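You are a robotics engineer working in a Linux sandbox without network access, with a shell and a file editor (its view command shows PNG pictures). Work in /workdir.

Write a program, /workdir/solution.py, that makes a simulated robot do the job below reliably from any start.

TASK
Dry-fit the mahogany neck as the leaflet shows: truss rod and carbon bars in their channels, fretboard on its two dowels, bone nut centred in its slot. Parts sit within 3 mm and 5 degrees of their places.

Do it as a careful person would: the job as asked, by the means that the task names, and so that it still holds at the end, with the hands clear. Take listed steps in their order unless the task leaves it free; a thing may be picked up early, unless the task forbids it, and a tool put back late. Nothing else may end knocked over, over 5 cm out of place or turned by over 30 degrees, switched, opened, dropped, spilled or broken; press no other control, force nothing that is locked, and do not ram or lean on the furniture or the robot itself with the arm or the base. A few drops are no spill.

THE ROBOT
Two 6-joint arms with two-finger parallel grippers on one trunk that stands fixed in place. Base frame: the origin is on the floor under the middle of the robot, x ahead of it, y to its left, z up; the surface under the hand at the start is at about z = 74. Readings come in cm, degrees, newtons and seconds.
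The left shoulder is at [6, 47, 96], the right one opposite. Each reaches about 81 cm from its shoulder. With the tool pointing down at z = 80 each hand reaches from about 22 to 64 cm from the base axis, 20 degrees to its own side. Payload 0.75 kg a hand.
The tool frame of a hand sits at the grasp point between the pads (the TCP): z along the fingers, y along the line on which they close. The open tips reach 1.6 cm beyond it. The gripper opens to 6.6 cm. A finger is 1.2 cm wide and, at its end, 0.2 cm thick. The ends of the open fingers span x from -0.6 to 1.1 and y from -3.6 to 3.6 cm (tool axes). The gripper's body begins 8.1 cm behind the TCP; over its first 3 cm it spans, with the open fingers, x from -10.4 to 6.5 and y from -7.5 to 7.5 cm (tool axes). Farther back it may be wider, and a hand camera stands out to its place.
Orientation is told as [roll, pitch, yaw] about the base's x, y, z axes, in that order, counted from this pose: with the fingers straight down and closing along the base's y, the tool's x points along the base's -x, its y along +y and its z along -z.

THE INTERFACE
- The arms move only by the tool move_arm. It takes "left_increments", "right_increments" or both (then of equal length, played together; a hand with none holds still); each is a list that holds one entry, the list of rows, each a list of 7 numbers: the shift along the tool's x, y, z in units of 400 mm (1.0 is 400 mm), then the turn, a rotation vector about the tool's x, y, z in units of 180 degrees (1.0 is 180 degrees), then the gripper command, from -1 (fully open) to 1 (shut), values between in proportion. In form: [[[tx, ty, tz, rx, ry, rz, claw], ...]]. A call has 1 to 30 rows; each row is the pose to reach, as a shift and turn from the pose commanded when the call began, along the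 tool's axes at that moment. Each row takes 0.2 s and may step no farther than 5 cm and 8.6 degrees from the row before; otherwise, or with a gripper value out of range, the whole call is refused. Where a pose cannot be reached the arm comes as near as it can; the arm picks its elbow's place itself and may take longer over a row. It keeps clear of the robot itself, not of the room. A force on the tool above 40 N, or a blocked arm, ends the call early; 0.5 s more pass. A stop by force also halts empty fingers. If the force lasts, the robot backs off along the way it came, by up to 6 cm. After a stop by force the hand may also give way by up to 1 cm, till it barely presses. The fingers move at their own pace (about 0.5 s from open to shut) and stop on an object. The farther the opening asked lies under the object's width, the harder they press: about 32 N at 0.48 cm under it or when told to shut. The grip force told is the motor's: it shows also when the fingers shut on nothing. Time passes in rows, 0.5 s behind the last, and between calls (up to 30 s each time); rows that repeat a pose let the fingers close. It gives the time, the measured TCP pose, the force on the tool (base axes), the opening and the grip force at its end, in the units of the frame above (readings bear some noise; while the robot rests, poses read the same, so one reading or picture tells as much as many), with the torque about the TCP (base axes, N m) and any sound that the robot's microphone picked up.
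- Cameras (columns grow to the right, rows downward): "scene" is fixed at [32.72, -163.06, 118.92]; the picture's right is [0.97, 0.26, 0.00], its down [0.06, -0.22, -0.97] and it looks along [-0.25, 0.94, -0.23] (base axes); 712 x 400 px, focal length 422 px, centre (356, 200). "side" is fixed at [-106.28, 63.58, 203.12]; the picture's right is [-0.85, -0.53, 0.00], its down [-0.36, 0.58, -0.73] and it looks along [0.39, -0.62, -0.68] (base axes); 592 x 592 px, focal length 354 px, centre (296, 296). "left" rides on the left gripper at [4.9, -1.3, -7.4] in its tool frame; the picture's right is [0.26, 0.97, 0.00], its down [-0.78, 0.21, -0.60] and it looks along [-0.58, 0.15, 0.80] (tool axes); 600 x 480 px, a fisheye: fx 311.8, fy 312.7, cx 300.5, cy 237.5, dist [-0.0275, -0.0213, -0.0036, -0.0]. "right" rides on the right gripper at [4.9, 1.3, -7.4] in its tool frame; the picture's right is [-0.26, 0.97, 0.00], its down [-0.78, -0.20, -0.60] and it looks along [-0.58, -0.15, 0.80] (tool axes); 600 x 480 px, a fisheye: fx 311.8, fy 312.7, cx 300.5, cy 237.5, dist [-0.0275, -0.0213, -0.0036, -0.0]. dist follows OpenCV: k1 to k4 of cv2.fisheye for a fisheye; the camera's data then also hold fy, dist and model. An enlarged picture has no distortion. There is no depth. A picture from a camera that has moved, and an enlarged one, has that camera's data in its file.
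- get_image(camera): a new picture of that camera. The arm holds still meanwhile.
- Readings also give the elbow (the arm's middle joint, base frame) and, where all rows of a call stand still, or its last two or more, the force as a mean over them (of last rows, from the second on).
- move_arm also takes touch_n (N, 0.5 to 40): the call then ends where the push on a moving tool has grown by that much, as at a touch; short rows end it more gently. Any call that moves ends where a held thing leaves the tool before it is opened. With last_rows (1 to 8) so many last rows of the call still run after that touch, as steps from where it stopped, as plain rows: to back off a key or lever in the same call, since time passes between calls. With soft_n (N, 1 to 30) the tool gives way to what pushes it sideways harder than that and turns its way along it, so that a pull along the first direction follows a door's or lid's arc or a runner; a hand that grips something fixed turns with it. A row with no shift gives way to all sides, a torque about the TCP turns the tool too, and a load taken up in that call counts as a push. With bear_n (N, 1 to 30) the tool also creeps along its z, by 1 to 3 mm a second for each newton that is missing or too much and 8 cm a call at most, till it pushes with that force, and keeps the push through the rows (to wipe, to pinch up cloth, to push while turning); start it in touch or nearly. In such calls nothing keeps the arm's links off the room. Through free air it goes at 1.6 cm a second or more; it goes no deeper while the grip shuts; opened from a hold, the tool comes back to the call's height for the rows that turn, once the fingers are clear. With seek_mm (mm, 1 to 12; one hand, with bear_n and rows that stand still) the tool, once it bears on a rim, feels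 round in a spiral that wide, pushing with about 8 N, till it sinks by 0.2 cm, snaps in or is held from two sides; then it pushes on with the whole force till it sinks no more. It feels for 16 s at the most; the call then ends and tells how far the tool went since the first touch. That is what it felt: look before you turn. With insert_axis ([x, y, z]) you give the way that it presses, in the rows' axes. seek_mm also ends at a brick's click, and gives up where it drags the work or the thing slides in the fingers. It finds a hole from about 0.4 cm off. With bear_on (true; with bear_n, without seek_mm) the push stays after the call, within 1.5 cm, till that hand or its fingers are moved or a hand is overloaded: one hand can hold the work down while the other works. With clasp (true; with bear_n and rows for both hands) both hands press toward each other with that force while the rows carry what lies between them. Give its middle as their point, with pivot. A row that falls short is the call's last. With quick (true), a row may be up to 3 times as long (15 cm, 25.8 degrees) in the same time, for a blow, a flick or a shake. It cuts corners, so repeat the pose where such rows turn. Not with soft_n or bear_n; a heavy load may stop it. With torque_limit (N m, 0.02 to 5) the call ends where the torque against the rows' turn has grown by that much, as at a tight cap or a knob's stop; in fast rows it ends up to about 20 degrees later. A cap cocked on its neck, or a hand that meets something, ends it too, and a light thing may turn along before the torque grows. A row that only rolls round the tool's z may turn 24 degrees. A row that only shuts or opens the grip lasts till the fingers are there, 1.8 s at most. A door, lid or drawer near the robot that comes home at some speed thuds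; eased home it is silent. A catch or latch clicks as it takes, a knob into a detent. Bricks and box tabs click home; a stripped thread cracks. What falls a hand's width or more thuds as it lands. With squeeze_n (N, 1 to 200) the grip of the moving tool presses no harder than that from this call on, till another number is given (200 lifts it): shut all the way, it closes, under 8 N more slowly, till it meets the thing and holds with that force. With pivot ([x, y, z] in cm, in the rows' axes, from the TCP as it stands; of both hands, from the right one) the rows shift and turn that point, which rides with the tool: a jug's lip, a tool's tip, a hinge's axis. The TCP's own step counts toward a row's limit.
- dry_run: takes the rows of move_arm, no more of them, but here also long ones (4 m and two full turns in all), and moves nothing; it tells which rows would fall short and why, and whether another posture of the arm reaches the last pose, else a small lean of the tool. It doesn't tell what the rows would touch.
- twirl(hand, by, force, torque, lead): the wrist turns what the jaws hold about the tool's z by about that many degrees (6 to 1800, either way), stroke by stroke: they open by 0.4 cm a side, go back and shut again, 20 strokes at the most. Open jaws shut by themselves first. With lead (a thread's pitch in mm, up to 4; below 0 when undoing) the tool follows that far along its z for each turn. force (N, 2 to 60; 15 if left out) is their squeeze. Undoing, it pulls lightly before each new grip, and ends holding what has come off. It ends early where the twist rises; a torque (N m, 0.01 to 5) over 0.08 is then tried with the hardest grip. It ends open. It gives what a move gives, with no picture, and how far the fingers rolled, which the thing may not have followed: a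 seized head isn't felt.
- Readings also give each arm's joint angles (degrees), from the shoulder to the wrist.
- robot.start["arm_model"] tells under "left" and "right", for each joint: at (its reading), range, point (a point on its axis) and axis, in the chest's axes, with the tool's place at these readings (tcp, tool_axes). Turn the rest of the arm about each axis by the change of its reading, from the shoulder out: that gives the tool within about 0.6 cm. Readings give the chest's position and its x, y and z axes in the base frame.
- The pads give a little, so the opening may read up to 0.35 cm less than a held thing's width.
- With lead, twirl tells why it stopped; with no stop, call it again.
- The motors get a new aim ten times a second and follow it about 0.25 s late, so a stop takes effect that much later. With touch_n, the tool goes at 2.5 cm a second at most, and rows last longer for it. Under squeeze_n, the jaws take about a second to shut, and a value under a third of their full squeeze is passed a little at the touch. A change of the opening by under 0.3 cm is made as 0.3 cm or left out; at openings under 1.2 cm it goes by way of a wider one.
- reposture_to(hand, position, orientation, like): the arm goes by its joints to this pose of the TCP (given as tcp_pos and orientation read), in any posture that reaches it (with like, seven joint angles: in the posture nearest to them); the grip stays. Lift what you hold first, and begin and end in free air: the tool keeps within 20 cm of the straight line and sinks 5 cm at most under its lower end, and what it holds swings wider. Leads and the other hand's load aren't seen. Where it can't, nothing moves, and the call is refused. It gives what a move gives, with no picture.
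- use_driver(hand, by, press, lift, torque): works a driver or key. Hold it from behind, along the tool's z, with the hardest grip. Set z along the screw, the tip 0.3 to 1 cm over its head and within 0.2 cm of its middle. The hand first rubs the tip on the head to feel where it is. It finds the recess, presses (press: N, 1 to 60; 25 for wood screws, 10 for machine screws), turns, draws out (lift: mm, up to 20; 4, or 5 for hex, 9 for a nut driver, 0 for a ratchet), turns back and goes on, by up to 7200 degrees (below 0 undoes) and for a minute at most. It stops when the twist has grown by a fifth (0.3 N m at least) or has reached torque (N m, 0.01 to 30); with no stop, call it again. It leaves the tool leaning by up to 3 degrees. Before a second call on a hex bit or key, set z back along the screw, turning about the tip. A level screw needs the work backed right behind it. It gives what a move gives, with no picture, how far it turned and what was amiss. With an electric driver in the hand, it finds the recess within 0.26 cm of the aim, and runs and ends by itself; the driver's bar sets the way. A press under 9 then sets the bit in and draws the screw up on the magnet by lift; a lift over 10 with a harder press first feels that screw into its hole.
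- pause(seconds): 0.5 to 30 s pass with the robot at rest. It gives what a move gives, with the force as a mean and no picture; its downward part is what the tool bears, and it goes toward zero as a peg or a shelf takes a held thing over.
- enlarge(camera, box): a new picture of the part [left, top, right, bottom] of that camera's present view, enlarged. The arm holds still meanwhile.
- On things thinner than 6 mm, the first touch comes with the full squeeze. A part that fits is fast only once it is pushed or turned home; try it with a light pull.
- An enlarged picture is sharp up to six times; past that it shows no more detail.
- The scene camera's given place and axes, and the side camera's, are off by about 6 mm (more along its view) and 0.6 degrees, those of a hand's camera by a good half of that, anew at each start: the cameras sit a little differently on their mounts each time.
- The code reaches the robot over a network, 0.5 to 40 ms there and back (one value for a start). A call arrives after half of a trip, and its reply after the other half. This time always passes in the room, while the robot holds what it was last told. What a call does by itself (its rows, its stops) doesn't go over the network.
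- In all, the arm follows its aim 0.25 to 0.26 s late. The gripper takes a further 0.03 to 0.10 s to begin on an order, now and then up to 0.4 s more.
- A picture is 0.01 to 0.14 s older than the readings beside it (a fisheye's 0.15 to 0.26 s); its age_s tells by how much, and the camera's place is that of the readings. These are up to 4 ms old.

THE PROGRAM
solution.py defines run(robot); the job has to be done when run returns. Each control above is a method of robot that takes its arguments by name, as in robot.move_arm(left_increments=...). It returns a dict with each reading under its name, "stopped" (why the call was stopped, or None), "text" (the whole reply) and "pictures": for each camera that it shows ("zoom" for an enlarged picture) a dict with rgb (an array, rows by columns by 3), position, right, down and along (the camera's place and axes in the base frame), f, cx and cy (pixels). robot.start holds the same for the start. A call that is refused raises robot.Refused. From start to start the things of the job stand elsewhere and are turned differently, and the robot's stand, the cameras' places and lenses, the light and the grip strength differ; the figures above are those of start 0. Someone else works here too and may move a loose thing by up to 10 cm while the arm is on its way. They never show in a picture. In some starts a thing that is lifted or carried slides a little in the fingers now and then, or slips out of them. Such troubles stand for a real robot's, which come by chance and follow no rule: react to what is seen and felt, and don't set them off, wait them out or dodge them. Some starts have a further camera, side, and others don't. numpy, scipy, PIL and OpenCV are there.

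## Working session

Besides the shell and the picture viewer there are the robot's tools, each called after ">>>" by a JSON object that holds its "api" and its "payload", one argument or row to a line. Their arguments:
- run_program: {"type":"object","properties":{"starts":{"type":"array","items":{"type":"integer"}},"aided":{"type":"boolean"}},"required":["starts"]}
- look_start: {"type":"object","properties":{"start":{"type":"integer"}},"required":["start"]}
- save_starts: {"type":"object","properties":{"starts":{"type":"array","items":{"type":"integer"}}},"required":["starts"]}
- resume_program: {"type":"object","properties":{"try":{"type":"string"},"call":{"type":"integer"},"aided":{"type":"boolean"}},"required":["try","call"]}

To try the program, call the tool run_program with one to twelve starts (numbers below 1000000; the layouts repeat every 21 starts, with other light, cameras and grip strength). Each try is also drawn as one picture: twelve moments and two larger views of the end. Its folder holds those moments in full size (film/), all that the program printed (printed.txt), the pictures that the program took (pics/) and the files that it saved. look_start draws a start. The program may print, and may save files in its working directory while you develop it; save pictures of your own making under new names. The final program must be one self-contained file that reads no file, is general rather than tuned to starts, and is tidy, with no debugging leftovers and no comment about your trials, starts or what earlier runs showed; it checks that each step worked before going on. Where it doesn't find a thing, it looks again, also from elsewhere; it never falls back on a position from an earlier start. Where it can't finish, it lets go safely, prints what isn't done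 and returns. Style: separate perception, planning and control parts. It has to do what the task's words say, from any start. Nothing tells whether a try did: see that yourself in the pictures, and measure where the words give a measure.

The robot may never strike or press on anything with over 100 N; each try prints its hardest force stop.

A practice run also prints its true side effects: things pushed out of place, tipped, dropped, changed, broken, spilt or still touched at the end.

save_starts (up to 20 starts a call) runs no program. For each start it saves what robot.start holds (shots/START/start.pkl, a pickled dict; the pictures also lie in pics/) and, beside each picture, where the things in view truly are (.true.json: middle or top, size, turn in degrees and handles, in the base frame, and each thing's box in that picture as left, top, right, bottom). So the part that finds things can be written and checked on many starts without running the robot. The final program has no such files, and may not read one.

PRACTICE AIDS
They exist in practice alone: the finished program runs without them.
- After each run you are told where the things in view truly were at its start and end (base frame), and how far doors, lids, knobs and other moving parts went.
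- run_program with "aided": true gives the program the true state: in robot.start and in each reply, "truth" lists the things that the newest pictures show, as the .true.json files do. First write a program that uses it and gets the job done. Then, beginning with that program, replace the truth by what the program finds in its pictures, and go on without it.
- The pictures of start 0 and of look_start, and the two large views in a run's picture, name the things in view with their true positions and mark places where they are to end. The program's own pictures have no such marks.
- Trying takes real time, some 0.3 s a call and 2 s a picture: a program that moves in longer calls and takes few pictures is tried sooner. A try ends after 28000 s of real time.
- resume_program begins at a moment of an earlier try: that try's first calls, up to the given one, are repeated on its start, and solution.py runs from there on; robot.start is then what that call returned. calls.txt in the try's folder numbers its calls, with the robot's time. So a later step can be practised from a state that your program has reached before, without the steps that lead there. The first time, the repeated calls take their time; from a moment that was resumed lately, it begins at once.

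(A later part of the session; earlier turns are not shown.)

```bash
cd /workdir && ls && wc -l src/*.py && cat src/00_head.py src/10_geometry.py src/20_models.py
```

```text
build.py
dev.py
devlib.py
exp
hooks.py
mont.py
pics
plot.py
runs
shots
solution.py
src
start0
sub.py
v
   19 src/00_head.py
  143 src/10_geometry.py
  173 src/20_models.py
  207 src/30_perception.py
  121 src/40_calibration.py
  116 src/50_planning.py
   92 src/60_control.py
  142 src/70_job.py
 1013 total
"""Dry-fits a guitar neck: truss rod, two carbon bars, two dowels, fretboard and nut.

The parts of this file, in order: geometry, models, perception, calibration, planning, control, job.
Lengths are in cm and angles in radians. Poses are 4 x 4 matrices. Unless said otherwise they are in
the neck frame: origin on the bench under the middle of the neck, y from heel to head, z up.
"""
import itertools
from dataclasses import dataclass, field

import cv2
import numpy as np
from scipy.linalg import block_diag
from scipy.ndimage import gaussian_filter1d
from scipy.spatial import ConvexHull
from scipy.spatial.transform import Rotation


class Trouble(Exception):
    """A step that did not work out."""
# ======================================================================================================
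# Geometry
# ======================================================================================================
X, Y, Z = np.eye(3)
DEG = np.pi / 180


def norm(vectors):
    return np.linalg.norm(vectors, axis=-1)


def unit(vectors):
    return vectors / np.maximum(norm(vectors), 1e-12)[..., None]


def dot(a, b):
    return np.sum(a * b, axis=-1)


def turn(angle, axis):
    """Rotation matrices for one angle or an array of them."""
    vectors = np.asarray(angle, float)[..., None] * axis
    return Rotation.from_rotvec(vectors.reshape(-1, 3)).as_matrix().reshape(*vectors.shape, 3)


def rotvec(rotations):
    return Rotation.from_matrix(rotations.reshape(-1, 3, 3)).as_rotvec().reshape(rotations.shape[:-1])


def pose(position=(0, 0, 0), rotation=np.eye(3)):
    position = np.asarray(position, float)
    result = np.zeros(np.broadcast_shapes(position.shape[:-1], rotation.shape[:-2]) + (4, 4))
    result[..., :3, :3], result[..., :3, 3], result[..., 3, 3] = rotation, position, 1
    return result


def frame(position, *axes):
    """A pose from three rounded axes."""
    return pose(position, Rotation.from_matrix(np.transpose(axes)).as_matrix())


def origin(poses):
    return poses[..., :3, 3]


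def inverse(poses):
    back = np.swapaxes(poses[..., :3, :3], -1, -2)
    return pose(-dot(back, origin(poses)[..., None, :]), back)


def carry(poses, points):
    """Maps points (n x 3) through one pose or through each of many."""
    return np.asarray(points, float) @ np.swapaxes(poses[..., :3, :3], -1, -2) + origin(poses)[..., None, :]


def point(poses, local):
    return carry(poses, [local])[..., 0, :]


def shifted(poses, shift):
    return pose(shift) @ poses


def twisted(poses, twist, pivot):
    """Shifts by twist[:3] and turns by the rotation vector twist[3:] about the pivot."""
    twist = np.asarray(twist, float)
    rotation = turn(1.0, twist[..., 3:])
    return pose(pivot - dot(rotation, np.asarray(pivot)[..., None, :]) + twist[..., :3], rotation) @ poses


def twist_between(start, end, pivot):
    motion = end @ inverse(start)
    moved = dot(motion[..., :3, :3], np.asarray(pivot)[..., None, :]) + origin(motion)
    return np.concatenate([moved - pivot, rotvec(motion[..., :3, :3])], axis=-1)


def between(start, end, step, angle, pivot=None):
    """Even steps from one pose (left out) to another, with the pivot on a straight line."""
    pivot = origin(start) if pivot is None else pivot
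    twist = twist_between(start, end, pivot)
    way = norm(twist[:3]) + norm(twist[3:]) * norm(origin(start) - pivot)
    count = int(np.ceil(max(way / step, norm(twist[3:]) / angle, 1)))
    return twisted(start, np.outer(np.arange(1, count + 1) / count, twist), pivot)


def spread(shift, angle):
    """The six standard deviations of a twist; either half may be one number or three."""
    return np.concatenate([np.broadcast_to(shift, 3), np.broadcast_to(angle, 3) * DEG])


class Solid:
    """A convex body."""

    def __init__(self, corners):
        self.corners = np.array(corners, float)
        planes = ConvexHull(self.corners).equations
        self.planes = planes[np.unique(planes.round(4) + 0.0, axis=0, return_index=True)[1]]

    def at(self, place):
        moved = object.__new__(Solid)
        moved.corners, moved.planes = carry(place, self.corners), self.planes @ inverse(place)
        return moved

    def heights(self, points):
        return points @ self.planes[:, :3].T + self.planes[:, 3]

    def distance(self, points):
        """A lower bound of each point's distance; negative inside."""
        return self.heights(points).max(axis=-1)

    def hides(self, eye, points, grow):
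        """Tells for each point whether the sight line to it passes through the body."""
        near, far = self.heights(eye) - grow, self.heights(points) - grow
        cut = near / np.where(near == far, 1e-12, near - far)
        enters = np.where(near > 0, np.where(far < 0, cut, 1), 0).max(axis=-1)
        leaves = np.where((near <= 0) & (far > 0), cut, 1).min(axis=-1)
        return enters < leaves

    def ridges(self):
        """Yields each edge's two ends and the normals of the two faces that meet there."""
        touches = abs(self.heights(self.corners)) < 1e-3
        for faces in itertools.combinations(range(len(self.planes)), 2):
            ends = self.corners[touches[:, faces].all(axis=1)]
            if len(ends) == 2:
                yield ends[0], ends[1], self.planes[faces, :3]

    def wires(self, step):
        """Points along the edges."""
        return np.vstack([np.linspace(a, b, int(norm(b - a) / step) + 2) for a, b, _ in self.ridges()])


def box(xs, ys, zs):
    return Solid(list(itertools.product(xs, ys, zs)))


def slab(outline, zs):
    """A body that is symmetric in x, from its half widths along y."""
    return Solid([(side * x, y, z) for x, y in outline for side in (-1, 1) for z in zs])


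def cylinder(radius, ends, axis, sides=12):
    rim = turn(np.arange(sides) * 2 * np.pi / sides, axis) @ (X * radius / np.cos(np.pi / sides) ** 0.5)
    return Solid(np.vstack([rim + end * axis for end in ends]))
# ======================================================================================================
# Models: the shapes of the neck, the parts and the gripper, and the edges that a camera can see on them
# ======================================================================================================
# A contrast holds weights on log red, green and blue; the weighted sum is higher on an edge's inner side.
LIGHT = np.array([0.55, 0.4, 0.05])
DARK = -LIGHT
BLUE = np.array([-0.6, 0.0, 0.6])
PALE = np.array([-1.0, 0.0, 1.1])
ANY = np.zeros(3)
EDGE = np.dtype([("point", float, 3), ("tangent", float, 3), ("inward", float, 3), ("contrast", float, 3),
                 ("faces", float, (2, 3)), ("spacing", float)])


def edge_samples(points, tangent, inward, contrast, faces, spacing):
    samples = np.zeros(len(points), EDGE)
    for name, value in zip(EDGE.names, (points, tangent, inward, contrast, faces, spacing)):
        samples[name] = value
    return samples


def line(start, end, inward, contrast, faces=(Z, -Z)):
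    """Samples of a straight edge, each with the spacing at which it is needed.

    The edge shows where just one of its two faces looks at the camera; by default it always does.
    """
    start, way = np.array(start, float), np.subtract(end, start)
    count = 2 ** int(np.ceil(np.log2(max(norm(way) / 0.2, 4 if norm(way) > 0.3 else 2))))
    index = np.arange(1, count)
    spacing = np.maximum(norm(way), 1.5) * (index & -index) / count
    return edge_samples(start + np.outer(index / count, way), unit(way), inward, contrast, faces, spacing)


def ring(centre, radius, contrast):
    index = np.arange(1, 17)
    out = turn(index * np.pi / 8, Z) @ X
    return edge_samples(centre + radius * out, np.cross(Z, out), -out, contrast, (Z, -Z), 0.3 * (index & -index))


def rectangle(xs, ys, z, contrast):
    corners = np.array([(xs[i], ys[j], z) for i, j in ((0, 0), (1, 0), (1, 1), (0, 1))])
    return np.concatenate([line(a, b, unit(corners.mean(axis=0) - (a + b) / 2), contrast)
                           for a, b in zip(corners, np.roll(corners, -1, axis=0))])


def silhouette(solid, contrast):
    return np.concatenate([line(a, b, -unit(faces.sum(axis=0)), contrast, faces) for a, b, faces in solid.ridges()])


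def mirrored(edges):
    """The edges together with their mirror image in x."""
    twin = edges.copy()
    for name in ("point", "tangent", "inward", "faces"):
        twin[name][..., 0] *= -1
    return np.concatenate([edges, twin])


@dataclass(eq=False)
class Shape:
    solids: list
    edges: np.ndarray
    axis: np.ndarray = field(default_factory=lambda: Y)

    @property
    def corners(self):
        return np.vstack([solid.corners for solid in self.solids])

    @property
    def size(self):
        return np.ptp(self.corners, axis=0)


NECK_TOP, HEAD_TOP, JIG_TOP, CLAMP_TOP = 3.1, 2.34, 0.89, 2.03
HEEL, NUT_SLOT = -32.05, (14.96, 15.59)
NECK_OUTLINE = ((2.9, HEEL), (2.15, 16.35))
HEAD_OUTLINE = ((2.2, 16.35), (2.34, 17.14), (3.715, 19.88), (3.15, 30.3), (1.5, 32.05))
ROD_CHANNEL_END, POCKET_END = 11.02, -28.76
BAR_CHANNEL_X, BAR_CHANNEL_Y = 1.15, (-26.65, 9.52)
DOWEL_HOLES = ((1.25, -29.21), (1.25, 13.15))
TUNER_HOLES = tuple(itertools.product((-2.01, 2.01), (21.375, 25.2, 29.03)))
CLAMPS = (((2.835, 4.275), (-27.08, -23.06)), ((2.28, 3.735), (7.92, 11.93)), ((-4.275, -2.835), (-27.08, -23.06)),
          ((-3.735, -2.28), (7.92, 11.93)), ((-2.19, 2.19), (-33.41, HEEL)), ((-1.5, 1.5), (32.07, 33.8)))
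BENCH_X, BENCH_Y = (-25.7, 30.0), (-37.0, 36.0)


def neck_shape():
    jig = box((-5, 5), (-34.04, 34.04), (0, JIG_TOP))
    solids = [jig, slab(NECK_OUTLINE, (JIG_TOP, NECK_TOP)), slab(HEAD_OUTLINE[1:], (JIG_TOP, HEAD_TOP))]
    solids += [box(xs, ys, (JIG_TOP, CLAMP_TOP)) for xs, ys in CLAMPS]
    rim = NECK_TOP - 0.02
    half = [line((*NECK_OUTLINE[0], rim), (*NECK_OUTLINE[1], rim), -X, LIGHT),
            line((0.525, HEEL, rim), (0.525, POCKET_END, rim), X, LIGHT),
            line((0.335, POCKET_END, rim), (0.335, ROD_CHANNEL_END, rim), X, LIGHT),
            line((0.525, HEEL, rim), (2.9, HEEL, rim), Y, ANY),
            rectangle((BAR_CHANNEL_X - 0.295, BAR_CHANNEL_X + 0.295), BAR_CHANNEL_Y, rim, DARK)]
    half += [line((*a, HEAD_TOP), (*b, HEAD_TOP), -X, LIGHT) for a, b in zip(HEAD_OUTLINE[1:3], HEAD_OUTLINE[2:4])]
    edges = [mirrored(np.concatenate(half)), silhouette(jig, DARK),
             line((-0.335, ROD_CHANNEL_END, rim), (0.335, ROD_CHANNEL_END, rim), Y, LIGHT)]
    edges += [line((-2, y, rim), (2, y, rim), side * Y, LIGHT) for y, side in zip((*NUT_SLOT, 16.35), (-1, 1, -1))]
    edges += [rectangle(xs, ys, CLAMP_TOP - 0.02, LIGHT) for xs, ys in CLAMPS]
    edges += [ring((*hole, rim), 0.32, DARK) for hole in DOWEL_HOLES]
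    edges += [ring((*hole, HEAD_TOP), 0.49, DARK) for hole in TUNER_HOLES]
    return Shape(solids, np.concatenate(edges))


def plain_shape(solid, contrast, axis=Y):
    return Shape([solid], silhouette(solid, contrast), axis)


def rod_shape():
    body = box((-0.3, 0.3), (-16.4, 19.4), (-0.45, 0.45))
    ends = [box((-0.3, 0.3), ys, (-0.45, 0.45)) for ys in ((-18.4, -16.4), (19.4, 21.4))]
    brass = cylinder(0.45, (-21.4, -18.4), Y)
    edges = [silhouette(body, BLUE), silhouette(ends[1], PALE), silhouette(brass, ANY),
             line((-0.3, -16.4, 0.45), (0.3, -16.4, 0.45), Y, BLUE), line((-0.3, 19.4, 0.45), (0.3, 19.4, 0.45), -Y, BLUE)]
    return Shape([body, *ends, brass], np.concatenate(edges))


BOARD_LENGTH, SCALE_LENGTH = 47.0, 63.65
BOARD_Y = NUT_SLOT[0] - BOARD_LENGTH / 2


def board_half_width(y):
    return np.interp(y, (-BOARD_LENGTH / 2, BOARD_LENGTH / 2), (2.9, 2.15))


def board_shape():
    body = slab([(board_half_width(y), y) for y in (-BOARD_LENGTH / 2, BOARD_LENGTH / 2)], (-0.3, 0.3))
    frets = BOARD_LENGTH / 2 - SCALE_LENGTH * (1 - 2 ** (-np.arange(23) / 12))
    edges = [silhouette(body, ANY)]
    edges += [ring((x, y - BOARD_Y, 0.3), 0.35, DARK) for x, y in DOWEL_HOLES]
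    edges += [ring((1.25, (frets[n - 1] + frets[n]) / 2, 0.3), 0.3, DARK) for n in (3, 5, 7, 9, 12, 15, 17, 19, 21)]
    for y, side in itertools.product(frets[1:], (-1, 1)):
        edges.append(line((-2, y + side * 0.05, 0.3), (2, y + side * 0.05, 0.3), -side * Y, DARK))
    return Shape([body], np.concatenate(edges))


NECK, ROD, BOARD = neck_shape(), rod_shape(), board_shape()
BAR = plain_shape(box((-0.25, 0.25), (-18, 18), (-0.3, 0.3)), DARK)
DOWEL = plain_shape(cylinder(0.3, (-0.9, 0.9), Z), DARK, Z)
NUT = plain_shape(box((-0.25, 0.25), (-2.15, 2.15), (-0.6, 0.6)), PALE)
BLOCK = plain_shape(box((-4.5, 4.5), (-4.5, 4.5), (-1, 1)), DARK)

# The gripper, in its tool frame. The fingers are given shut, the one on the side of +y.
TIP_X, TIP_Z, FULL_OPENING = (-0.16, 0.85), 1.6, 6.6
TIP = np.array([np.mean(TIP_X), 0, TIP_Z])
FINGER = (Solid([(x, y, z) for xs, ys, z in ((TIP_X, (0, 0.16), TIP_Z), ((-1.55, 1.7), (0.33, 2.0), -2.6))
                 for x in xs for y in ys]),
          Solid([(x, y, z) for xs, ys, z in (((-1.55, 1.7), (0.33, 2.0), -2.6), ((-2.3, 2.9), (0.5, 2.7), -4.6),
                                             ((-3.2, 2.6), (0.8, 2.9), -8.1)) for x in xs for y in ys]))
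PALM = (box((-3.2, 2.6), (-7.5, 7.5), (-11, -8.1)), box((-3.8, 3.8), (-3.8, 3.8), (-21, -11)),
        box((-10.4, -3), (-2.6, 2.6), (-14.5, -9.5)))
LENS_HOUSING = box((2.6, 6.5), (-2.8, 2.8), (-10.5, -7.0))
OTHER_SIDE = pose(rotation=np.diag([1.0, -1, 1]))


def finger_places(opening):
    return pose((0, opening / 2, 0)), OTHER_SIDE @ pose((0, opening / 2, 0))


def finger_solids(opening):
    return [solid.at(place) for place in finger_places(opening) for solid in FINGER]


def fingertip_edges(opening):
    """The outline that the hand's own camera sees of both fingertips."""
    edges = []
    for side in (-1, 1):
        back, front = (np.array([x, side * opening / 2, TIP_Z]) for x in TIP_X)
        outer = front + (0, side * 0.162, 0)
        edges += [line(back, front, side * Y, DARK), line(front, outer, -X, DARK),
                  line(outer, outer + (0.22, side * 0.553, -1.2), -side * Y - X, DARK),
                  line(back, back + (-0.495, side * 0.125, -1.5), side * Y, DARK)]
    return np.concatenate(edges)
```

```bash
cd /workdir && cat src/30_perception.py src/40_calibration.py
```

```text
# ======================================================================================================
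# Perception: fits the models' edges to pictures, and searches pictures for the neck and the parts
# ======================================================================================================
class View:
    """One picture, with its lens, its camera's place and the bodies that hide something in it."""

    def __init__(self, picture):
        self.picture = picture
        self.height, self.width = picture["rgb"].shape[:2]
        self.focal = picture["f"]
        self.reported = frame(picture["position"], picture["right"], picture["down"], picture["along"])
        self.place = self.reported
        self.q = None
        self.fingers = []
        self.screens = []

    @property
    def eye(self):
        return origin(self.place)

    def pixels(self, points):
        local = (points - self.eye) @ self.place[:3, :3]
        lens = self.picture
        if lens.get("model") == "fisheye":
            radius = np.maximum(norm(local[..., :2]), 1e-9)
            angle = np.arctan2(radius, local[..., 2])
            bent = angle * np.polyval([*lens["dist"][::-1], 1], np.minimum(angle, 1.2) ** 2)
            flat = local[..., :2] * (bent / radius)[..., None] * (lens["f"], lens["fy"])
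        else:
            flat = local[..., :2] / np.maximum(local[..., 2:], 1e-3) * lens["f"]
        return flat + (lens["cx"] - 0.5, lens["cy"] - 0.5)

    def shows(self, points, margin=4):
        """Tells which points lie in the picture and behind neither a finger nor another body."""
        pixels = self.pixels(points)
        seen = np.all((pixels > margin) & (pixels < (self.width - margin, self.height - margin)), axis=-1)
        seen &= unit(points - self.eye) @ self.place[:3, 2] > 0.55
        for finger in self.fingers:
            seen[seen] = ~finger.at(self.place).hides(self.eye, points[seen], 0.05)
        for solid in self.screens:
            seen[seen] = ~solid.hides(self.eye, points[seen], -0.05)
        return seen

    def colours(self, pixels, blur=0.6):
        image = cv2.GaussianBlur(self.picture["rgb"].astype(np.float32), (0, 0), blur)
        grid = pixels.reshape(len(pixels), -1, 2).astype(np.float32)
        colours = cv2.remap(image, grid, None, cv2.INTER_LINEAR, borderMode=cv2.BORDER_REPLICATE)
        return colours.reshape(*pixels.shape[:-1], 3)


def log_colour(colours):
    return np.log(colours + 15)


def placed(edges, place):
    moved = edges.copy()
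    moved["point"] = carry(place, edges["point"])
    for name in ("tangent", "inward", "faces"):
        moved[name] = edges[name] @ place[:3, :3].T
    return moved


def visible_edges(view, shape, place, gap=9):
    """The samples of a shape that a view should show, thinned to about so many pixels apart."""
    eye = point(inverse(place), view.eye)
    edges = shape.edges[shape.edges["spacing"] * view.focal >= gap * norm(shape.edges["point"] - eye)]
    sight = unit(edges["point"] - eye)
    facing = dot(edges["faces"], sight[:, None]) < 0
    edges = edges[(facing[:, 0] != facing[:, 1]) & (abs(dot(sight, edges["tangent"])) < 0.97)]
    edges = edges[view.shows(carry(place, edges["point"]))]
    for solid in shape.solids:
        edges = edges[~solid.hides(eye, edges["point"], -0.04)]
    return edges


@dataclass
class Matches:
    """Model points, each with the plane through the camera and the picture edge found for it."""
    points: np.ndarray
    eyes: np.ndarray
    normals: np.ndarray
    pixel: np.ndarray
    found: np.ndarray
    crosswise: np.ndarray

    def misses(self, place):
        return dot(carry(place, self.points) - self.eyes, self.normals)


def match_edges(view, shape, place, reach):
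    """Looks for the picture's edge within reach (cm) to either side of each visible sample."""
    local = visible_edges(view, shape, place)
    if len(local) == 0:
        return None
    edges = placed(local, place)
    points, sight = edges["point"], edges["point"] - view.eye
    across = unit(np.cross(sight, edges["tangent"]))
    across *= np.where(dot(across, edges["inward"]) < 0, -1, 1)[:, None]
    pixels = view.pixels(points)
    pixel = norm(sight) / view.focal
    slope = (view.pixels(points + pixel[:, None] * across) - pixels)
    span = np.clip(reach / pixel, 2.5, 60)
    step = max(0.6, span.max() / 30)
    offsets = step * np.arange(-int(span.max() / step) - 5, int(span.max() / step) + 6)
    profile = view.colours(pixels[:, None] + offsets[:, None] * slope[:, None], max(0.6, step))
    change = gaussian_filter1d(log_colour(profile), 1.7, axis=1, order=1) * 5
    strength = np.where(edges["contrast"].any(axis=1)[:, None], dot(change, edges["contrast"][:, None]),
                        0.6 * norm(change))
    peaks = (strength >= np.roll(strength, 1, 1)) & (strength > np.roll(strength, -1, 1)) & (strength > 0.07)
    peaks &= abs(offsets) <= span[:, None]
    merit = peaks * np.sqrt(abs(strength)) * np.exp(-(offsets / span[:, None]) ** 2)
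    rows, best = np.arange(len(points))[:, None], merit.argmax(axis=1).clip(5, len(offsets) - 6)[:, None]
    window = best + np.arange(-4, 5)
    rise = gaussian_filter1d(profile, 1.0, axis=1, order=1)
    weight = np.maximum(dot(rise[rows, window], rise[rows, best]), 0) ** 2 + 1e-9
    offset = dot(weight, offsets[window]) / weight.sum(axis=1)
    normals = unit(np.cross(sight + (offset * pixel)[:, None] * across, edges["tangent"]))
    return Matches(local["point"], np.tile(view.eye, (len(points), 1)), normals, pixel, peaks.any(axis=1),
                   abs(local["tangent"] @ shape.axis) < 0.7)


@dataclass
class Fit:
    """A pose, what the pictures tell about it (for twists about the pivot), and how well they bear it out."""
    place: np.ndarray
    information: np.ndarray
    support: float = 0.0
    count: int = 0
    cross_support: float = 0.0
    cross_count: int = 0

    @property
    def quality(self):
        """The share of edges that fit, lowered where the few edges across the shape's length do not."""
        return min(self.support, (self.cross_support * self.cross_count + 4) / (self.cross_count + 4) + 0.1)


def fit_shape(views, shape, guess, doubt, reaches, pivot=None):
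    """Moves a shape from its guessed pose onto the pictures' edges, searching ever nearer.

    The doubt is the guess's six standard deviations or its covariance.
    """
    pivot = origin(guess) if pivot is None else pivot
    prior = np.diag(doubt ** -2.0) if doubt.ndim == 1 else np.linalg.inv(doubt)
    place = guess
    for reach in reaches:
        groups = list(filter(None, (match_edges(view, shape, place, reach) for view in views)))
        if not groups:
            return Fit(guess, 0 * prior)
        matches = Matches(*(np.concatenate(column) for column in zip(*(vars(group).values() for group in groups))))
        noise, cross = np.hypot(0.4 * matches.pixel, 0.012), matches.crosswise
        share = np.minimum(0.5, 40 / np.where(cross, cross.sum(), (~cross).sum()))
        for shrink in (0.6, 0.4, 0.25, 0.2):
            misses = matches.misses(place)
            weights = matches.found * share / (np.maximum(noise, reach * shrink) ** 2 + misses ** 2)
            slopes = np.hstack([matches.normals, np.cross(carry(place, matches.points) - pivot, matches.normals)])
            information = slopes.T @ (weights[:, None] * slopes)
            pull = slopes.T @ (weights * misses) + prior @ twist_between(guess, place, pivot)
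            place = twisted(place, -np.linalg.solve(information + prior, pull), pivot)
    close = matches.found & (abs(matches.misses(place)) < 3 * noise)
    return Fit(place, information, close.mean(), len(close), close[cross].sum() / max(cross.sum(), 1), cross.sum())


def narrowing(reach):
    """Search widths that shrink from the given one."""
    return [*np.geomspace(reach, 0.06, int(np.log(reach / 0.06) / 0.5) + 2), 0.06]


def plane_grid(xs, ys, z, cell):
    x, y = np.meshgrid(np.arange(*xs, cell), np.arange(*ys, cell), indexing="ij")
    return np.stack([x, y, np.full_like(x, z)], axis=-1)


def search_neck(view, guess, shift, yaws, pitches, cell):
    """Correlates the neck's edges with a picture laid flat; returns the neck's pose as that view has it."""
    eye, camera = point(inverse(guess), view.eye), view.place
    view.place = inverse(guess) @ camera
    edges = NECK.edges[NECK.edges["spacing"] >= cell]
    facing = dot(edges["faces"], (edges["point"] - eye)[:, None]) < 0
    edges = edges[(facing[:, 0] != facing[:, 1]) & ~NECK.solids[1].hides(eye, edges["point"], -0.04)]
    flat = eye + (edges["point"] - eye) * ((NECK_TOP - eye[2]) / (edges["point"][:, 2:] - eye[2]))
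    low, high = flat.min(axis=0)[:2] - cell, flat.max(axis=0)[:2] + cell
    template = np.zeros((*np.ceil((high - low) / cell).astype(int), 2), np.float32)
    np.add.at(template, tuple(np.round((flat[:, :2] - low) / cell).astype(int).T),
              unit(edges["inward"][:, :2]) * (1, 3) * np.sign(edges["contrast"][:, :1]))
    grid = plane_grid((low[0] - shift, high[0] + shift), (low[1] - shift, high[1] + shift), NECK_TOP, cell)
    clear = finger_free(view).astype(np.float32)
    start, best = view.place, (-np.inf, None)
    for yaw, pitch in itertools.product(yaws, pitches):
        view.place = twisted(start, (0, 0, 0, pitch * DEG, 0, yaw * DEG), eye)
        pixels = view.pixels(grid).astype(np.float32)
        light = cv2.GaussianBlur(log_colour(view.colours(pixels)) @ np.float32(LIGHT), (0, 0), 1.2)
        slope = np.stack(np.gradient(light), axis=-1)
        slope *= (cv2.remap(clear, pixels, None, cv2.INTER_NEAREST) / (norm(slope) + 0.03))[..., None]
        _, score, _, corner = cv2.minMaxLoc(cv2.matchTemplate(slope, template, cv2.TM_CCORR))
        if score > best[0]:
            best = score, shifted(view.place, (shift - corner[1] * cell, shift - corner[0] * cell, 0))
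    view.place = camera
    return camera @ inverse(best[1])


def finger_free(view):
    """A mask of the picture that is 0 on the hand's own fingers and at the dark rim of the lens."""
    dark = (cv2.GaussianBlur(view.picture["rgb"], (0, 0), 1.5).max(axis=2) < 80).astype(np.uint8)
    disc = cv2.getStructuringElement(cv2.MORPH_ELLIPSE, (19, 19))
    large = cv2.dilate(cv2.morphologyEx(dark, cv2.MORPH_OPEN, disc), disc) & dark
    return 1 - cv2.dilate(large, np.ones((9, 9), np.uint8))
# ======================================================================================================
# Calibration: the arms' kinematics, and how the true pose of a hand follows from its readings
# ======================================================================================================
JOINTS = [0, 1, 3, 4, 5, 6]


class Linkage:
    """The ideal kinematics of an arm with a spherical wrist, in the base frame."""

    def __init__(self, model, chest):
        points, axes = np.array(model["point"])[JOINTS] + chest, np.array(model["axis"])[JOINTS]
        tool = frame(np.array(model["tcp"]) + chest, *model["tool_axes"])
        self.shoulder, self.crank = points[1], 0.0
        self.upper, self.fore, self.hand = norm(np.diff([*points[[1, 2, 4]], origin(tool)], axis=0))
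        q = self.inverse(tool)
        self.signs = np.sign(dot(self.chain(q)[2], axes))
        self.crank = q[1] - self.signs[1] * model["at"][1] * DEG

    def chain(self, q):
        """The tool's pose, and a point on and the direction of each joint's axis."""
        swing = turn(q[..., 0], Z)
        forearm = swing @ turn(q[..., 1] + q[..., 2], Y)
        rolled = forearm @ turn(q[..., 3], Z)
        tool = rolled @ turn(q[..., 4], Y) @ turn(q[..., 5], Z)
        elbow = self.shoulder + self.upper * (swing @ turn(q[..., 1] + self.crank, Y))[..., 2]
        wrist = elbow + self.fore * forearm[..., 2]
        points = np.broadcast_arrays(self.shoulder, self.shoulder, elbow, wrist, wrist, wrist)
        axes = swing[..., 2], swing[..., 1], swing[..., 1], forearm[..., 2], rolled[..., 1], tool[..., 2]
        return pose(wrist + self.hand * tool[..., 2], tool), np.stack(points, axis=-2), np.stack(axes, axis=-2)

    def forward(self, q):
        return self.chain(q)[0]

    def jacobian(self, q):
        tool, points, axes = self.chain(q)
        return np.hstack([np.cross(axes, origin(tool) - points), axes]).T

    def inverse(self, tool):
        """Joint angles with the elbow up and the wrist bent down; a pose too far away gets a straight elbow."""
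        way = origin(tool) - self.hand * tool[..., :3, 2] - self.shoulder
        swing = np.arctan2(way[..., 1], way[..., 0])
        cosine = (dot(way, way) - self.upper ** 2 - self.fore ** 2) / (2 * self.upper * self.fore)
        bend = np.arccos(np.clip(cosine, -1, 1))
        lean = np.arctan2(norm(way[..., :2]), way[..., 2])
        lean = lean - np.arctan2(self.fore * np.sin(bend), self.upper + self.fore * cosine.clip(-1, 1))
        rest = turn(-lean - bend, Y) @ turn(-swing, Z) @ tool[..., :3, :3]
        wrist = (np.arctan2(rest[..., 1, 2], rest[..., 0, 2]), np.arccos(rest[..., 2, 2].clip(-1, 1)),
                 np.arctan2(rest[..., 2, 1], -rest[..., 2, 0]))
        return np.stack([swing, lean - self.crank, bend + self.crank, *wrist], axis=-1)


class Calibration:
    """Maps joint readings to the true tool pose in the neck frame, and learns from every look at the neck.

    The model has a base pose, joint offsets, sag under gravity and a tool offset. What it leaves over is
    interpolated between looks from similar postures.
    """
    PRIOR = np.r_[spread((8, 8, 0.7), (0.4, 0.4, 8)), spread(2.5 * DEG, 2.5), np.array([0.4, 0.4, 2, 2]) * DEG / 40,
                  spread(0.08, 0.15)]
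    LOCAL = np.diag(spread(0.05, 0.1) ** 2)
    NOISE = np.diag(spread(0.012, 0.03) ** 2)

    def __init__(self, linkage, base):
        self.linkage, self.base = linkage, base
        self.values, self.covariance = np.zeros(len(self.PRIOR)), np.diag(self.PRIOR ** 2)
        self.postures, self.tools, self.errors, self.weights = np.zeros((0, 6)), [], [], np.zeros((0, 6))

    def mounting(self, values=None):
        values = self.values if values is None else values
        return twisted(self.base, values[:6], point(self.base, self.linkage.shoulder))

    def slack(self, q, values):
        tool, points, axes = self.linkage.chain(q)
        arms = np.cross(axes, point(tool, (0, 0, -10))[..., None, :] - points)[..., 2]
        return values[6:12] - arms * np.r_[0, values[12:16], 0]

    def modelled(self, q, values):
        tool = self.linkage.forward(q + self.slack(q, values))
        return self.mounting(values) @ tool @ twisted(np.eye(4), values[16:], np.zeros(3))

    def kinship(self, q):
        apart = (q[..., None, :] - self.postures) / (np.array([20, 20, 25, 35, 35, 60]) * DEG)
        return np.exp(-0.5 * dot(apart, apart))

    def tool(self, q):
        tool = self.modelled(q, self.values)
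        return twisted(tool, self.kinship(q) @ self.weights @ self.LOCAL, origin(tool))

    def joints(self, tool, rounds=4):
        """The readings at which the tool truly has these poses."""
        back = inverse(self.mounting())
        wanted = self.linkage.inverse(back @ tool)
        q = wanted - self.values[6:12]
        for _ in range(rounds):
            q = q + (wanted - self.linkage.inverse(back @ self.tool(q)) + np.pi) % (2 * np.pi) - np.pi
        return q

    def slopes(self, q):
        tool = self.modelled(q, self.values)
        return np.stack([twist_between(tool, self.modelled(q, self.values + step), origin(tool)) / step.sum()
                         for step in np.diag(self.PRIOR * 1e-3)], axis=-1)

    def doubt(self, q):
        """The covariance of the tool's pose, for twists about the TCP."""
        slopes = self.slopes(q)
        return slopes @ self.covariance @ slopes.T + 2 * self.LOCAL

    def learn(self, q, tool, covariance):
        self.postures = np.vstack([self.postures, q])
        self.tools.append(tool)
        self.errors.append(covariance + self.NOISE)
        trust = np.linalg.inv(np.kron(self.kinship(self.postures), self.LOCAL) + block_diag(*self.errors))
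        for last in (False, False, False, True):
            modelled = self.modelled(self.postures, self.values)
            misses = twist_between(modelled, np.array(self.tools), origin(modelled)).ravel()
            if last:
                self.weights = (trust @ misses).reshape(-1, 6)
                return
            slopes = self.slopes(self.postures).reshape(len(misses), -1)
            self.covariance = np.linalg.inv(slopes.T @ trust @ slopes + np.diag(self.PRIOR ** -2))
            self.values = self.values + self.covariance @ (slopes.T @ trust @ misses - self.values / self.PRIOR ** 2)
```

```bash
cd /workdir && cat src/50_planning.py src/60_control.py
```

```text
# ======================================================================================================
# Planning: postures, clearances, routes, viewpoints and grasps
# ======================================================================================================
BENCH = box((-100, 100), (-100, 100), (-5, 0))
FINGER_POINTS = np.vstack([FINGER[0].wires(0.3), FINGER[1].wires(1.2)])
PALM_POINTS = np.vstack([solid.wires(2.0) for solid in (*PALM, LENS_HOUSING)])


def strain(q):
    """How awkward postures are: about 0 if easy, infinite if out of range or near a singularity."""
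    q = q / DEG
    margins = np.stack([100 - abs(q[..., 0]), 68.2 - q[..., 1], q[..., 1] + 40, q[..., 2] - 24, 155 - q[..., 2],
                        120 - abs(q[..., 3]), q[..., 4] - 16, 118 - q[..., 4], 165 - abs(q[..., 5])], axis=-1)
    return np.where(margins.min(axis=-1) > 0, np.exp(-np.maximum(margins, 0) / 6).sum(axis=-1), np.inf)


def gripper_solids(tool, opening):
    return [solid.at(tool) for solid in (*finger_solids(opening), *PALM, LENS_HOUSING)]


def finger_points(opening):
    return np.vstack([carry(place, FINGER_POINTS) for place in finger_places(opening)])


def clearance(points, solids):
    """The least distance from the points to the solids, as far as it is under 3 cm."""
    points = points.reshape(-1, 3)
    low, high = points.min(axis=0) - 3, points.max(axis=0) + 3
    near = (s for s in solids if np.all(s.corners.max(axis=0) > low) and np.all(s.corners.min(axis=0) < high))
    return min((solid.distance(points).min() for solid in near), default=3.0)


def arm_balls(linkage, q):
    """Balls that enclose an arm: centres in the base frame, and radii."""
    tool, joints, _ = linkage.chain(q)
    links = [joints[..., a, :] * (1 - t) + joints[..., a + 1, :] * t for a in (1, 2) for t in (0.25, 0.5, 0.75, 1)]
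    hand = carry(tool, [(0, 0, -15), (0, 4.5, -9.5), (0, -4.5, -9.5), (-7.5, 0, -12), (4, 0, -9), (0, 0, -3)])
    return np.concatenate([np.stack(links, axis=-2), hand], axis=-2), np.r_[[4.5] * 8, 5, 4.5, 4.5, 4, 3.5, 5.5]


def arm_gap(hand, q, other, other_q):
    (mine, radii), (theirs, _) = arm_balls(hand.linkage, q), arm_balls(other.linkage, other_q)
    return (norm(mine[..., None, :] - theirs) - radii[:, None] - radii).min(axis=(-1, -2))


def home_posture(hand):
    return hand.linkage.inverse(pose((26, 0.85 * hand.linkage.shoulder[1], 100), turn(np.pi, Y)))


def joint_steps(start, end):
    count = int(np.ceil(np.max(abs(end - start) / (np.array([3, 3, 4, 6, 6, 7]) * DEG)))) + 1
    return np.linspace(start, end, count + 1)[1:]


def plan_route(hand, goal, solids, other):
    """Joint readings that lead up, across and down to a tool pose, as low as is safe; None if there are none."""
    start, joints = hand.tool, hand.calibration.joints
    load = np.vstack([solid.wires(1.5) for solid in hand.held.shape.solids]) if hand.held else np.zeros((0, 3))
    body = np.vstack([finger_points(hand.opening)[::3], PALM_POINTS, carry(hand.held.hold if hand.held else np.eye(4), load)])
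    slight = norm(twist_between(start, goal, origin(start))[3:]) < 50 * DEG
    for height in (0, 5.5, 7, 9, 12, 16):
        top, over = (shifted(end, Z * max(0, height - carry(end, body)[:, 2].min())) for end in (start, goal))
        if slight:
            across = joints(between(top, over, 3, 6 * DEG))
        else:
            across = joint_steps(joints(top), joints(over))
        if not np.isfinite(strain(across)).all():
            across = joint_steps(joints(top), joints(over))
        if clearance(carry(hand.calibration.tool(across), body), [BENCH, *solids]) < 1.8:
            continue
        path = np.vstack([joints(between(start, top, 1.2, DEG)), across, joints(between(over, goal, 1.2, DEG))])
        gaps = arm_gap(hand, path, other, other.q)
        if np.isfinite(strain(path[len(path) // 2:])).all() and gaps.min() > min(3.0, gaps[0] - 0.5):
            return path
    return None


def sight_information(eye, shape, place, screens):
    """What a sharp picture from this eye would tell about a shape's pose."""
    edges = placed(shape.edges[shape.edges["spacing"] > 0.03 * shape.size.max()], place)
    facing = dot(edges["faces"], (edges["point"] - eye)[:, None]) < 0
    edges = edges[facing[:, 0] != facing[:, 1]]
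    for solid in screens:
        edges = edges[~solid.hides(eye, edges["point"], -0.05)]
    sight = edges["point"] - eye
    across = np.cross(unit(sight), edges["tangent"])
    slopes = np.hstack([across, np.cross(edges["point"] - origin(place), across)]) / (0.003 * norm(sight))[:, None]
    return slopes.T @ slopes


def viewpoints(hand, spot, solids, other, other_postures):
    """Safe tool poses that show a spot clear of the fingers: (eye, tool pose, effort) for each eye."""
    sights = np.array([turn(around * DEG, Z) @ turn(-up * DEG, Y) @ X
                       for up in (28, 40, 54, 70, 84) for around in range(0, 360, 24 if up < 60 else 60)])
    eyes = np.vstack([spot + distance * sights for distance in (20, 27, 36, 47)])
    ahead = unit(spot - eyes)
    level = unit(np.cross(ahead, Z))
    upright = np.stack([np.cross(level, ahead), level, ahead], axis=-1)
    rotations = upright[:, None] @ turn(np.arange(8) * np.pi / 4, Z) @ turn(14 * DEG, Y)
    tools = pose(eyes[:, None] - rotations @ origin(hand.mount), rotations)
    q = hand.calibration.joints(tools, rounds=0)
    effort = 2 * strain(q) + 0.15 * norm(q - hand.q) + 0.3 * abs(q[..., 3])
    landmarks = carry(inverse(tools), [(0, y, NECK_TOP) for y in (-31, -26, -18, -8, 2, 10, 15, 22, 29)])
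    shown = unit(landmarks - origin(hand.mount)) @ hand.mount[:3, 2] > 0.72
    for finger in finger_solids(FULL_OPENING):
        shown &= ~finger.hides(origin(hand.mount), landmarks, 0.2)
    effort += 0.25 * (~shown).sum(axis=-1)
    for other_q in other_postures:
        effort[arm_gap(hand, q, other, other_q) < 6] = np.inf
    body, found = np.vstack([finger_points(FULL_OPENING)[::12], PALM_POINTS[::3]]), []
    for eye, choices, efforts in zip(eyes, tools, effort):
        tool = choices[efforts.argmin()]
        points = carry(tool, body)
        if efforts.min() < 5 and points[:, 2].min() > 9 and clearance(points, solids) > 2.9:
            found.append((eye, tool, efforts.min()))
    return found
# ======================================================================================================
# Control: moves a hand in spite of its soft, sticky joints, and takes its pictures
# ======================================================================================================
class Hand:
    """One arm with its gripper and camera."""
    PLAY = np.array([0.22, 0.75, 0.4, 0.2, 0.12, 0.25]) * DEG

    def __init__(self, robot, side):
        start = robot.start
        self.robot, self.side = robot, side
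        self.linkage = Linkage(start["arm_model"][side], np.array(start["chest position"]))
        self.calibration = Calibration(self.linkage, np.eye(4))
        self.read(start)
        self.command = self.linkage.forward(self.q)
        self.claw = -1.0
        self.bias = np.array([0, -0.55, 0.2, 0, -0.2, 0]) * DEG
        self.held = None
        self.told_mount = inverse(self.command) @ View(start["pictures"][side]).reported
        self.mount = self.told_mount

    def read(self, reply):
        """Takes the joint angles from a reply, refined by its finer reading of the pose."""
        side = self.side
        q = np.array(reply[f"{side}_joint angles"])[JOINTS] * DEG * self.linkage.signs
        turned = Rotation.from_euler("xyz", reply[f"{side}_orientation"], degrees=True).as_matrix()
        told, tool = pose(reply[f"{side}_tcp_pos"], turned @ np.diag([-1.0, 1, -1])), self.linkage.forward(q)
        weights = 1 / spread(0.008, 0.04)
        slopes = np.vstack([self.linkage.jacobian(q) * weights[:, None], np.eye(6) * weights[-1]])
        misses = np.r_[twist_between(tool, told, origin(tool)) * weights, np.zeros(6)]
        self.q = q + np.linalg.lstsq(slopes, misses, rcond=None)[0]
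        self.opening, self.squeeze = reply[f"{side}_grip_width"], reply[f"{side}_grasp_force"]

    @property
    def tool(self):
        return self.calibration.tool(self.q)

    def send(self, commands, claws=None):
        """Plays commanded poses (base frame), with rows put in where a step would be too long."""
        rows, last = [], self.command
        for command, claw in zip(commands, [self.claw] * len(commands) if claws is None else claws):
            rows += [(step, claw) for step in between(last, command, 4.5, 8 * DEG)]
            last = command
        for first in range(0, len(rows), 30):
            poses, grips = zip(*rows[first:first + 30])
            steps = inverse(self.command) @ np.array(poses)
            table = np.column_stack([origin(steps) / 40, rotvec(steps[:, :3, :3]) / np.pi, grips])
            reply = self.robot.move_arm(**{f"{self.side}_increments": [table.tolist()]})
            self.command, self.claw = poses[-1], grips[-1]
            self.read(reply)
            if reply["stopped"] or any("out of reach" in key for key in reply):
                raise Trouble(f"the {self.side} arm stopped: {reply['stopped'] or 'out of reach'}")

    def follow(self, path, free=True):
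        """Moves through joint readings, leading each joint by its sag and its friction."""
        commands, last, heading = [], self.q, np.zeros(6)
        for q in path:
            heading = np.clip(heading + (q - last) / (0.15 * DEG), -1, 1)
            commands.append(q + self.bias + heading * self.PLAY)
            last = q
        self.send(self.linkage.forward(np.array(commands)))
        if free:
            self.bias += np.clip(path[-1] - self.q, -DEG, DEG) * 0.7

    def glide(self, goal, step=1.5, pivot=None, free=True):
        """Moves the tool in a straight line."""
        self.follow(self.calibration.joints(between(self.tool, goal, step, 4 * DEG, pivot)), free)

    def rest(self):
        self.send([self.command] * 2)

    def grip(self, opening):
        claw = float(np.clip(1 - 2 * opening / FULL_OPENING, -1, 1))
        if claw != self.claw:
            self.send([self.command] * 4, [claw] * 4)

    def picture(self, box=None):
        """A view, placed by the calibration; with a box, an enlarged one."""
        reply = self.robot.enlarge(camera=self.side, box=box) if box else self.robot.get_image(camera=self.side)
        view = View(reply["pictures"]["zoom" if box else self.side])
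        view.q = self.linkage.inverse(view.reported @ inverse(self.told_mount))
        view.fingers = [solid.at(inverse(self.mount)) for solid in finger_solids(self.opening)]
        self.put(view)
        return view

    def put(self, view):
        view.place = self.calibration.tool(view.q) @ self.mount

    def zoom(self, wide, spot, radius):
        """Enlarges the part of the wide view that shows so many cm around a spot."""
        half = float(np.clip(radius * wide.focal / norm(spot - wide.eye), 50, 150))
        centre = np.clip(wide.pixels(spot), half, (wide.width - half, wide.height - half))
        return self.picture([*map(float, centre - half), *map(float, centre + half)])
```

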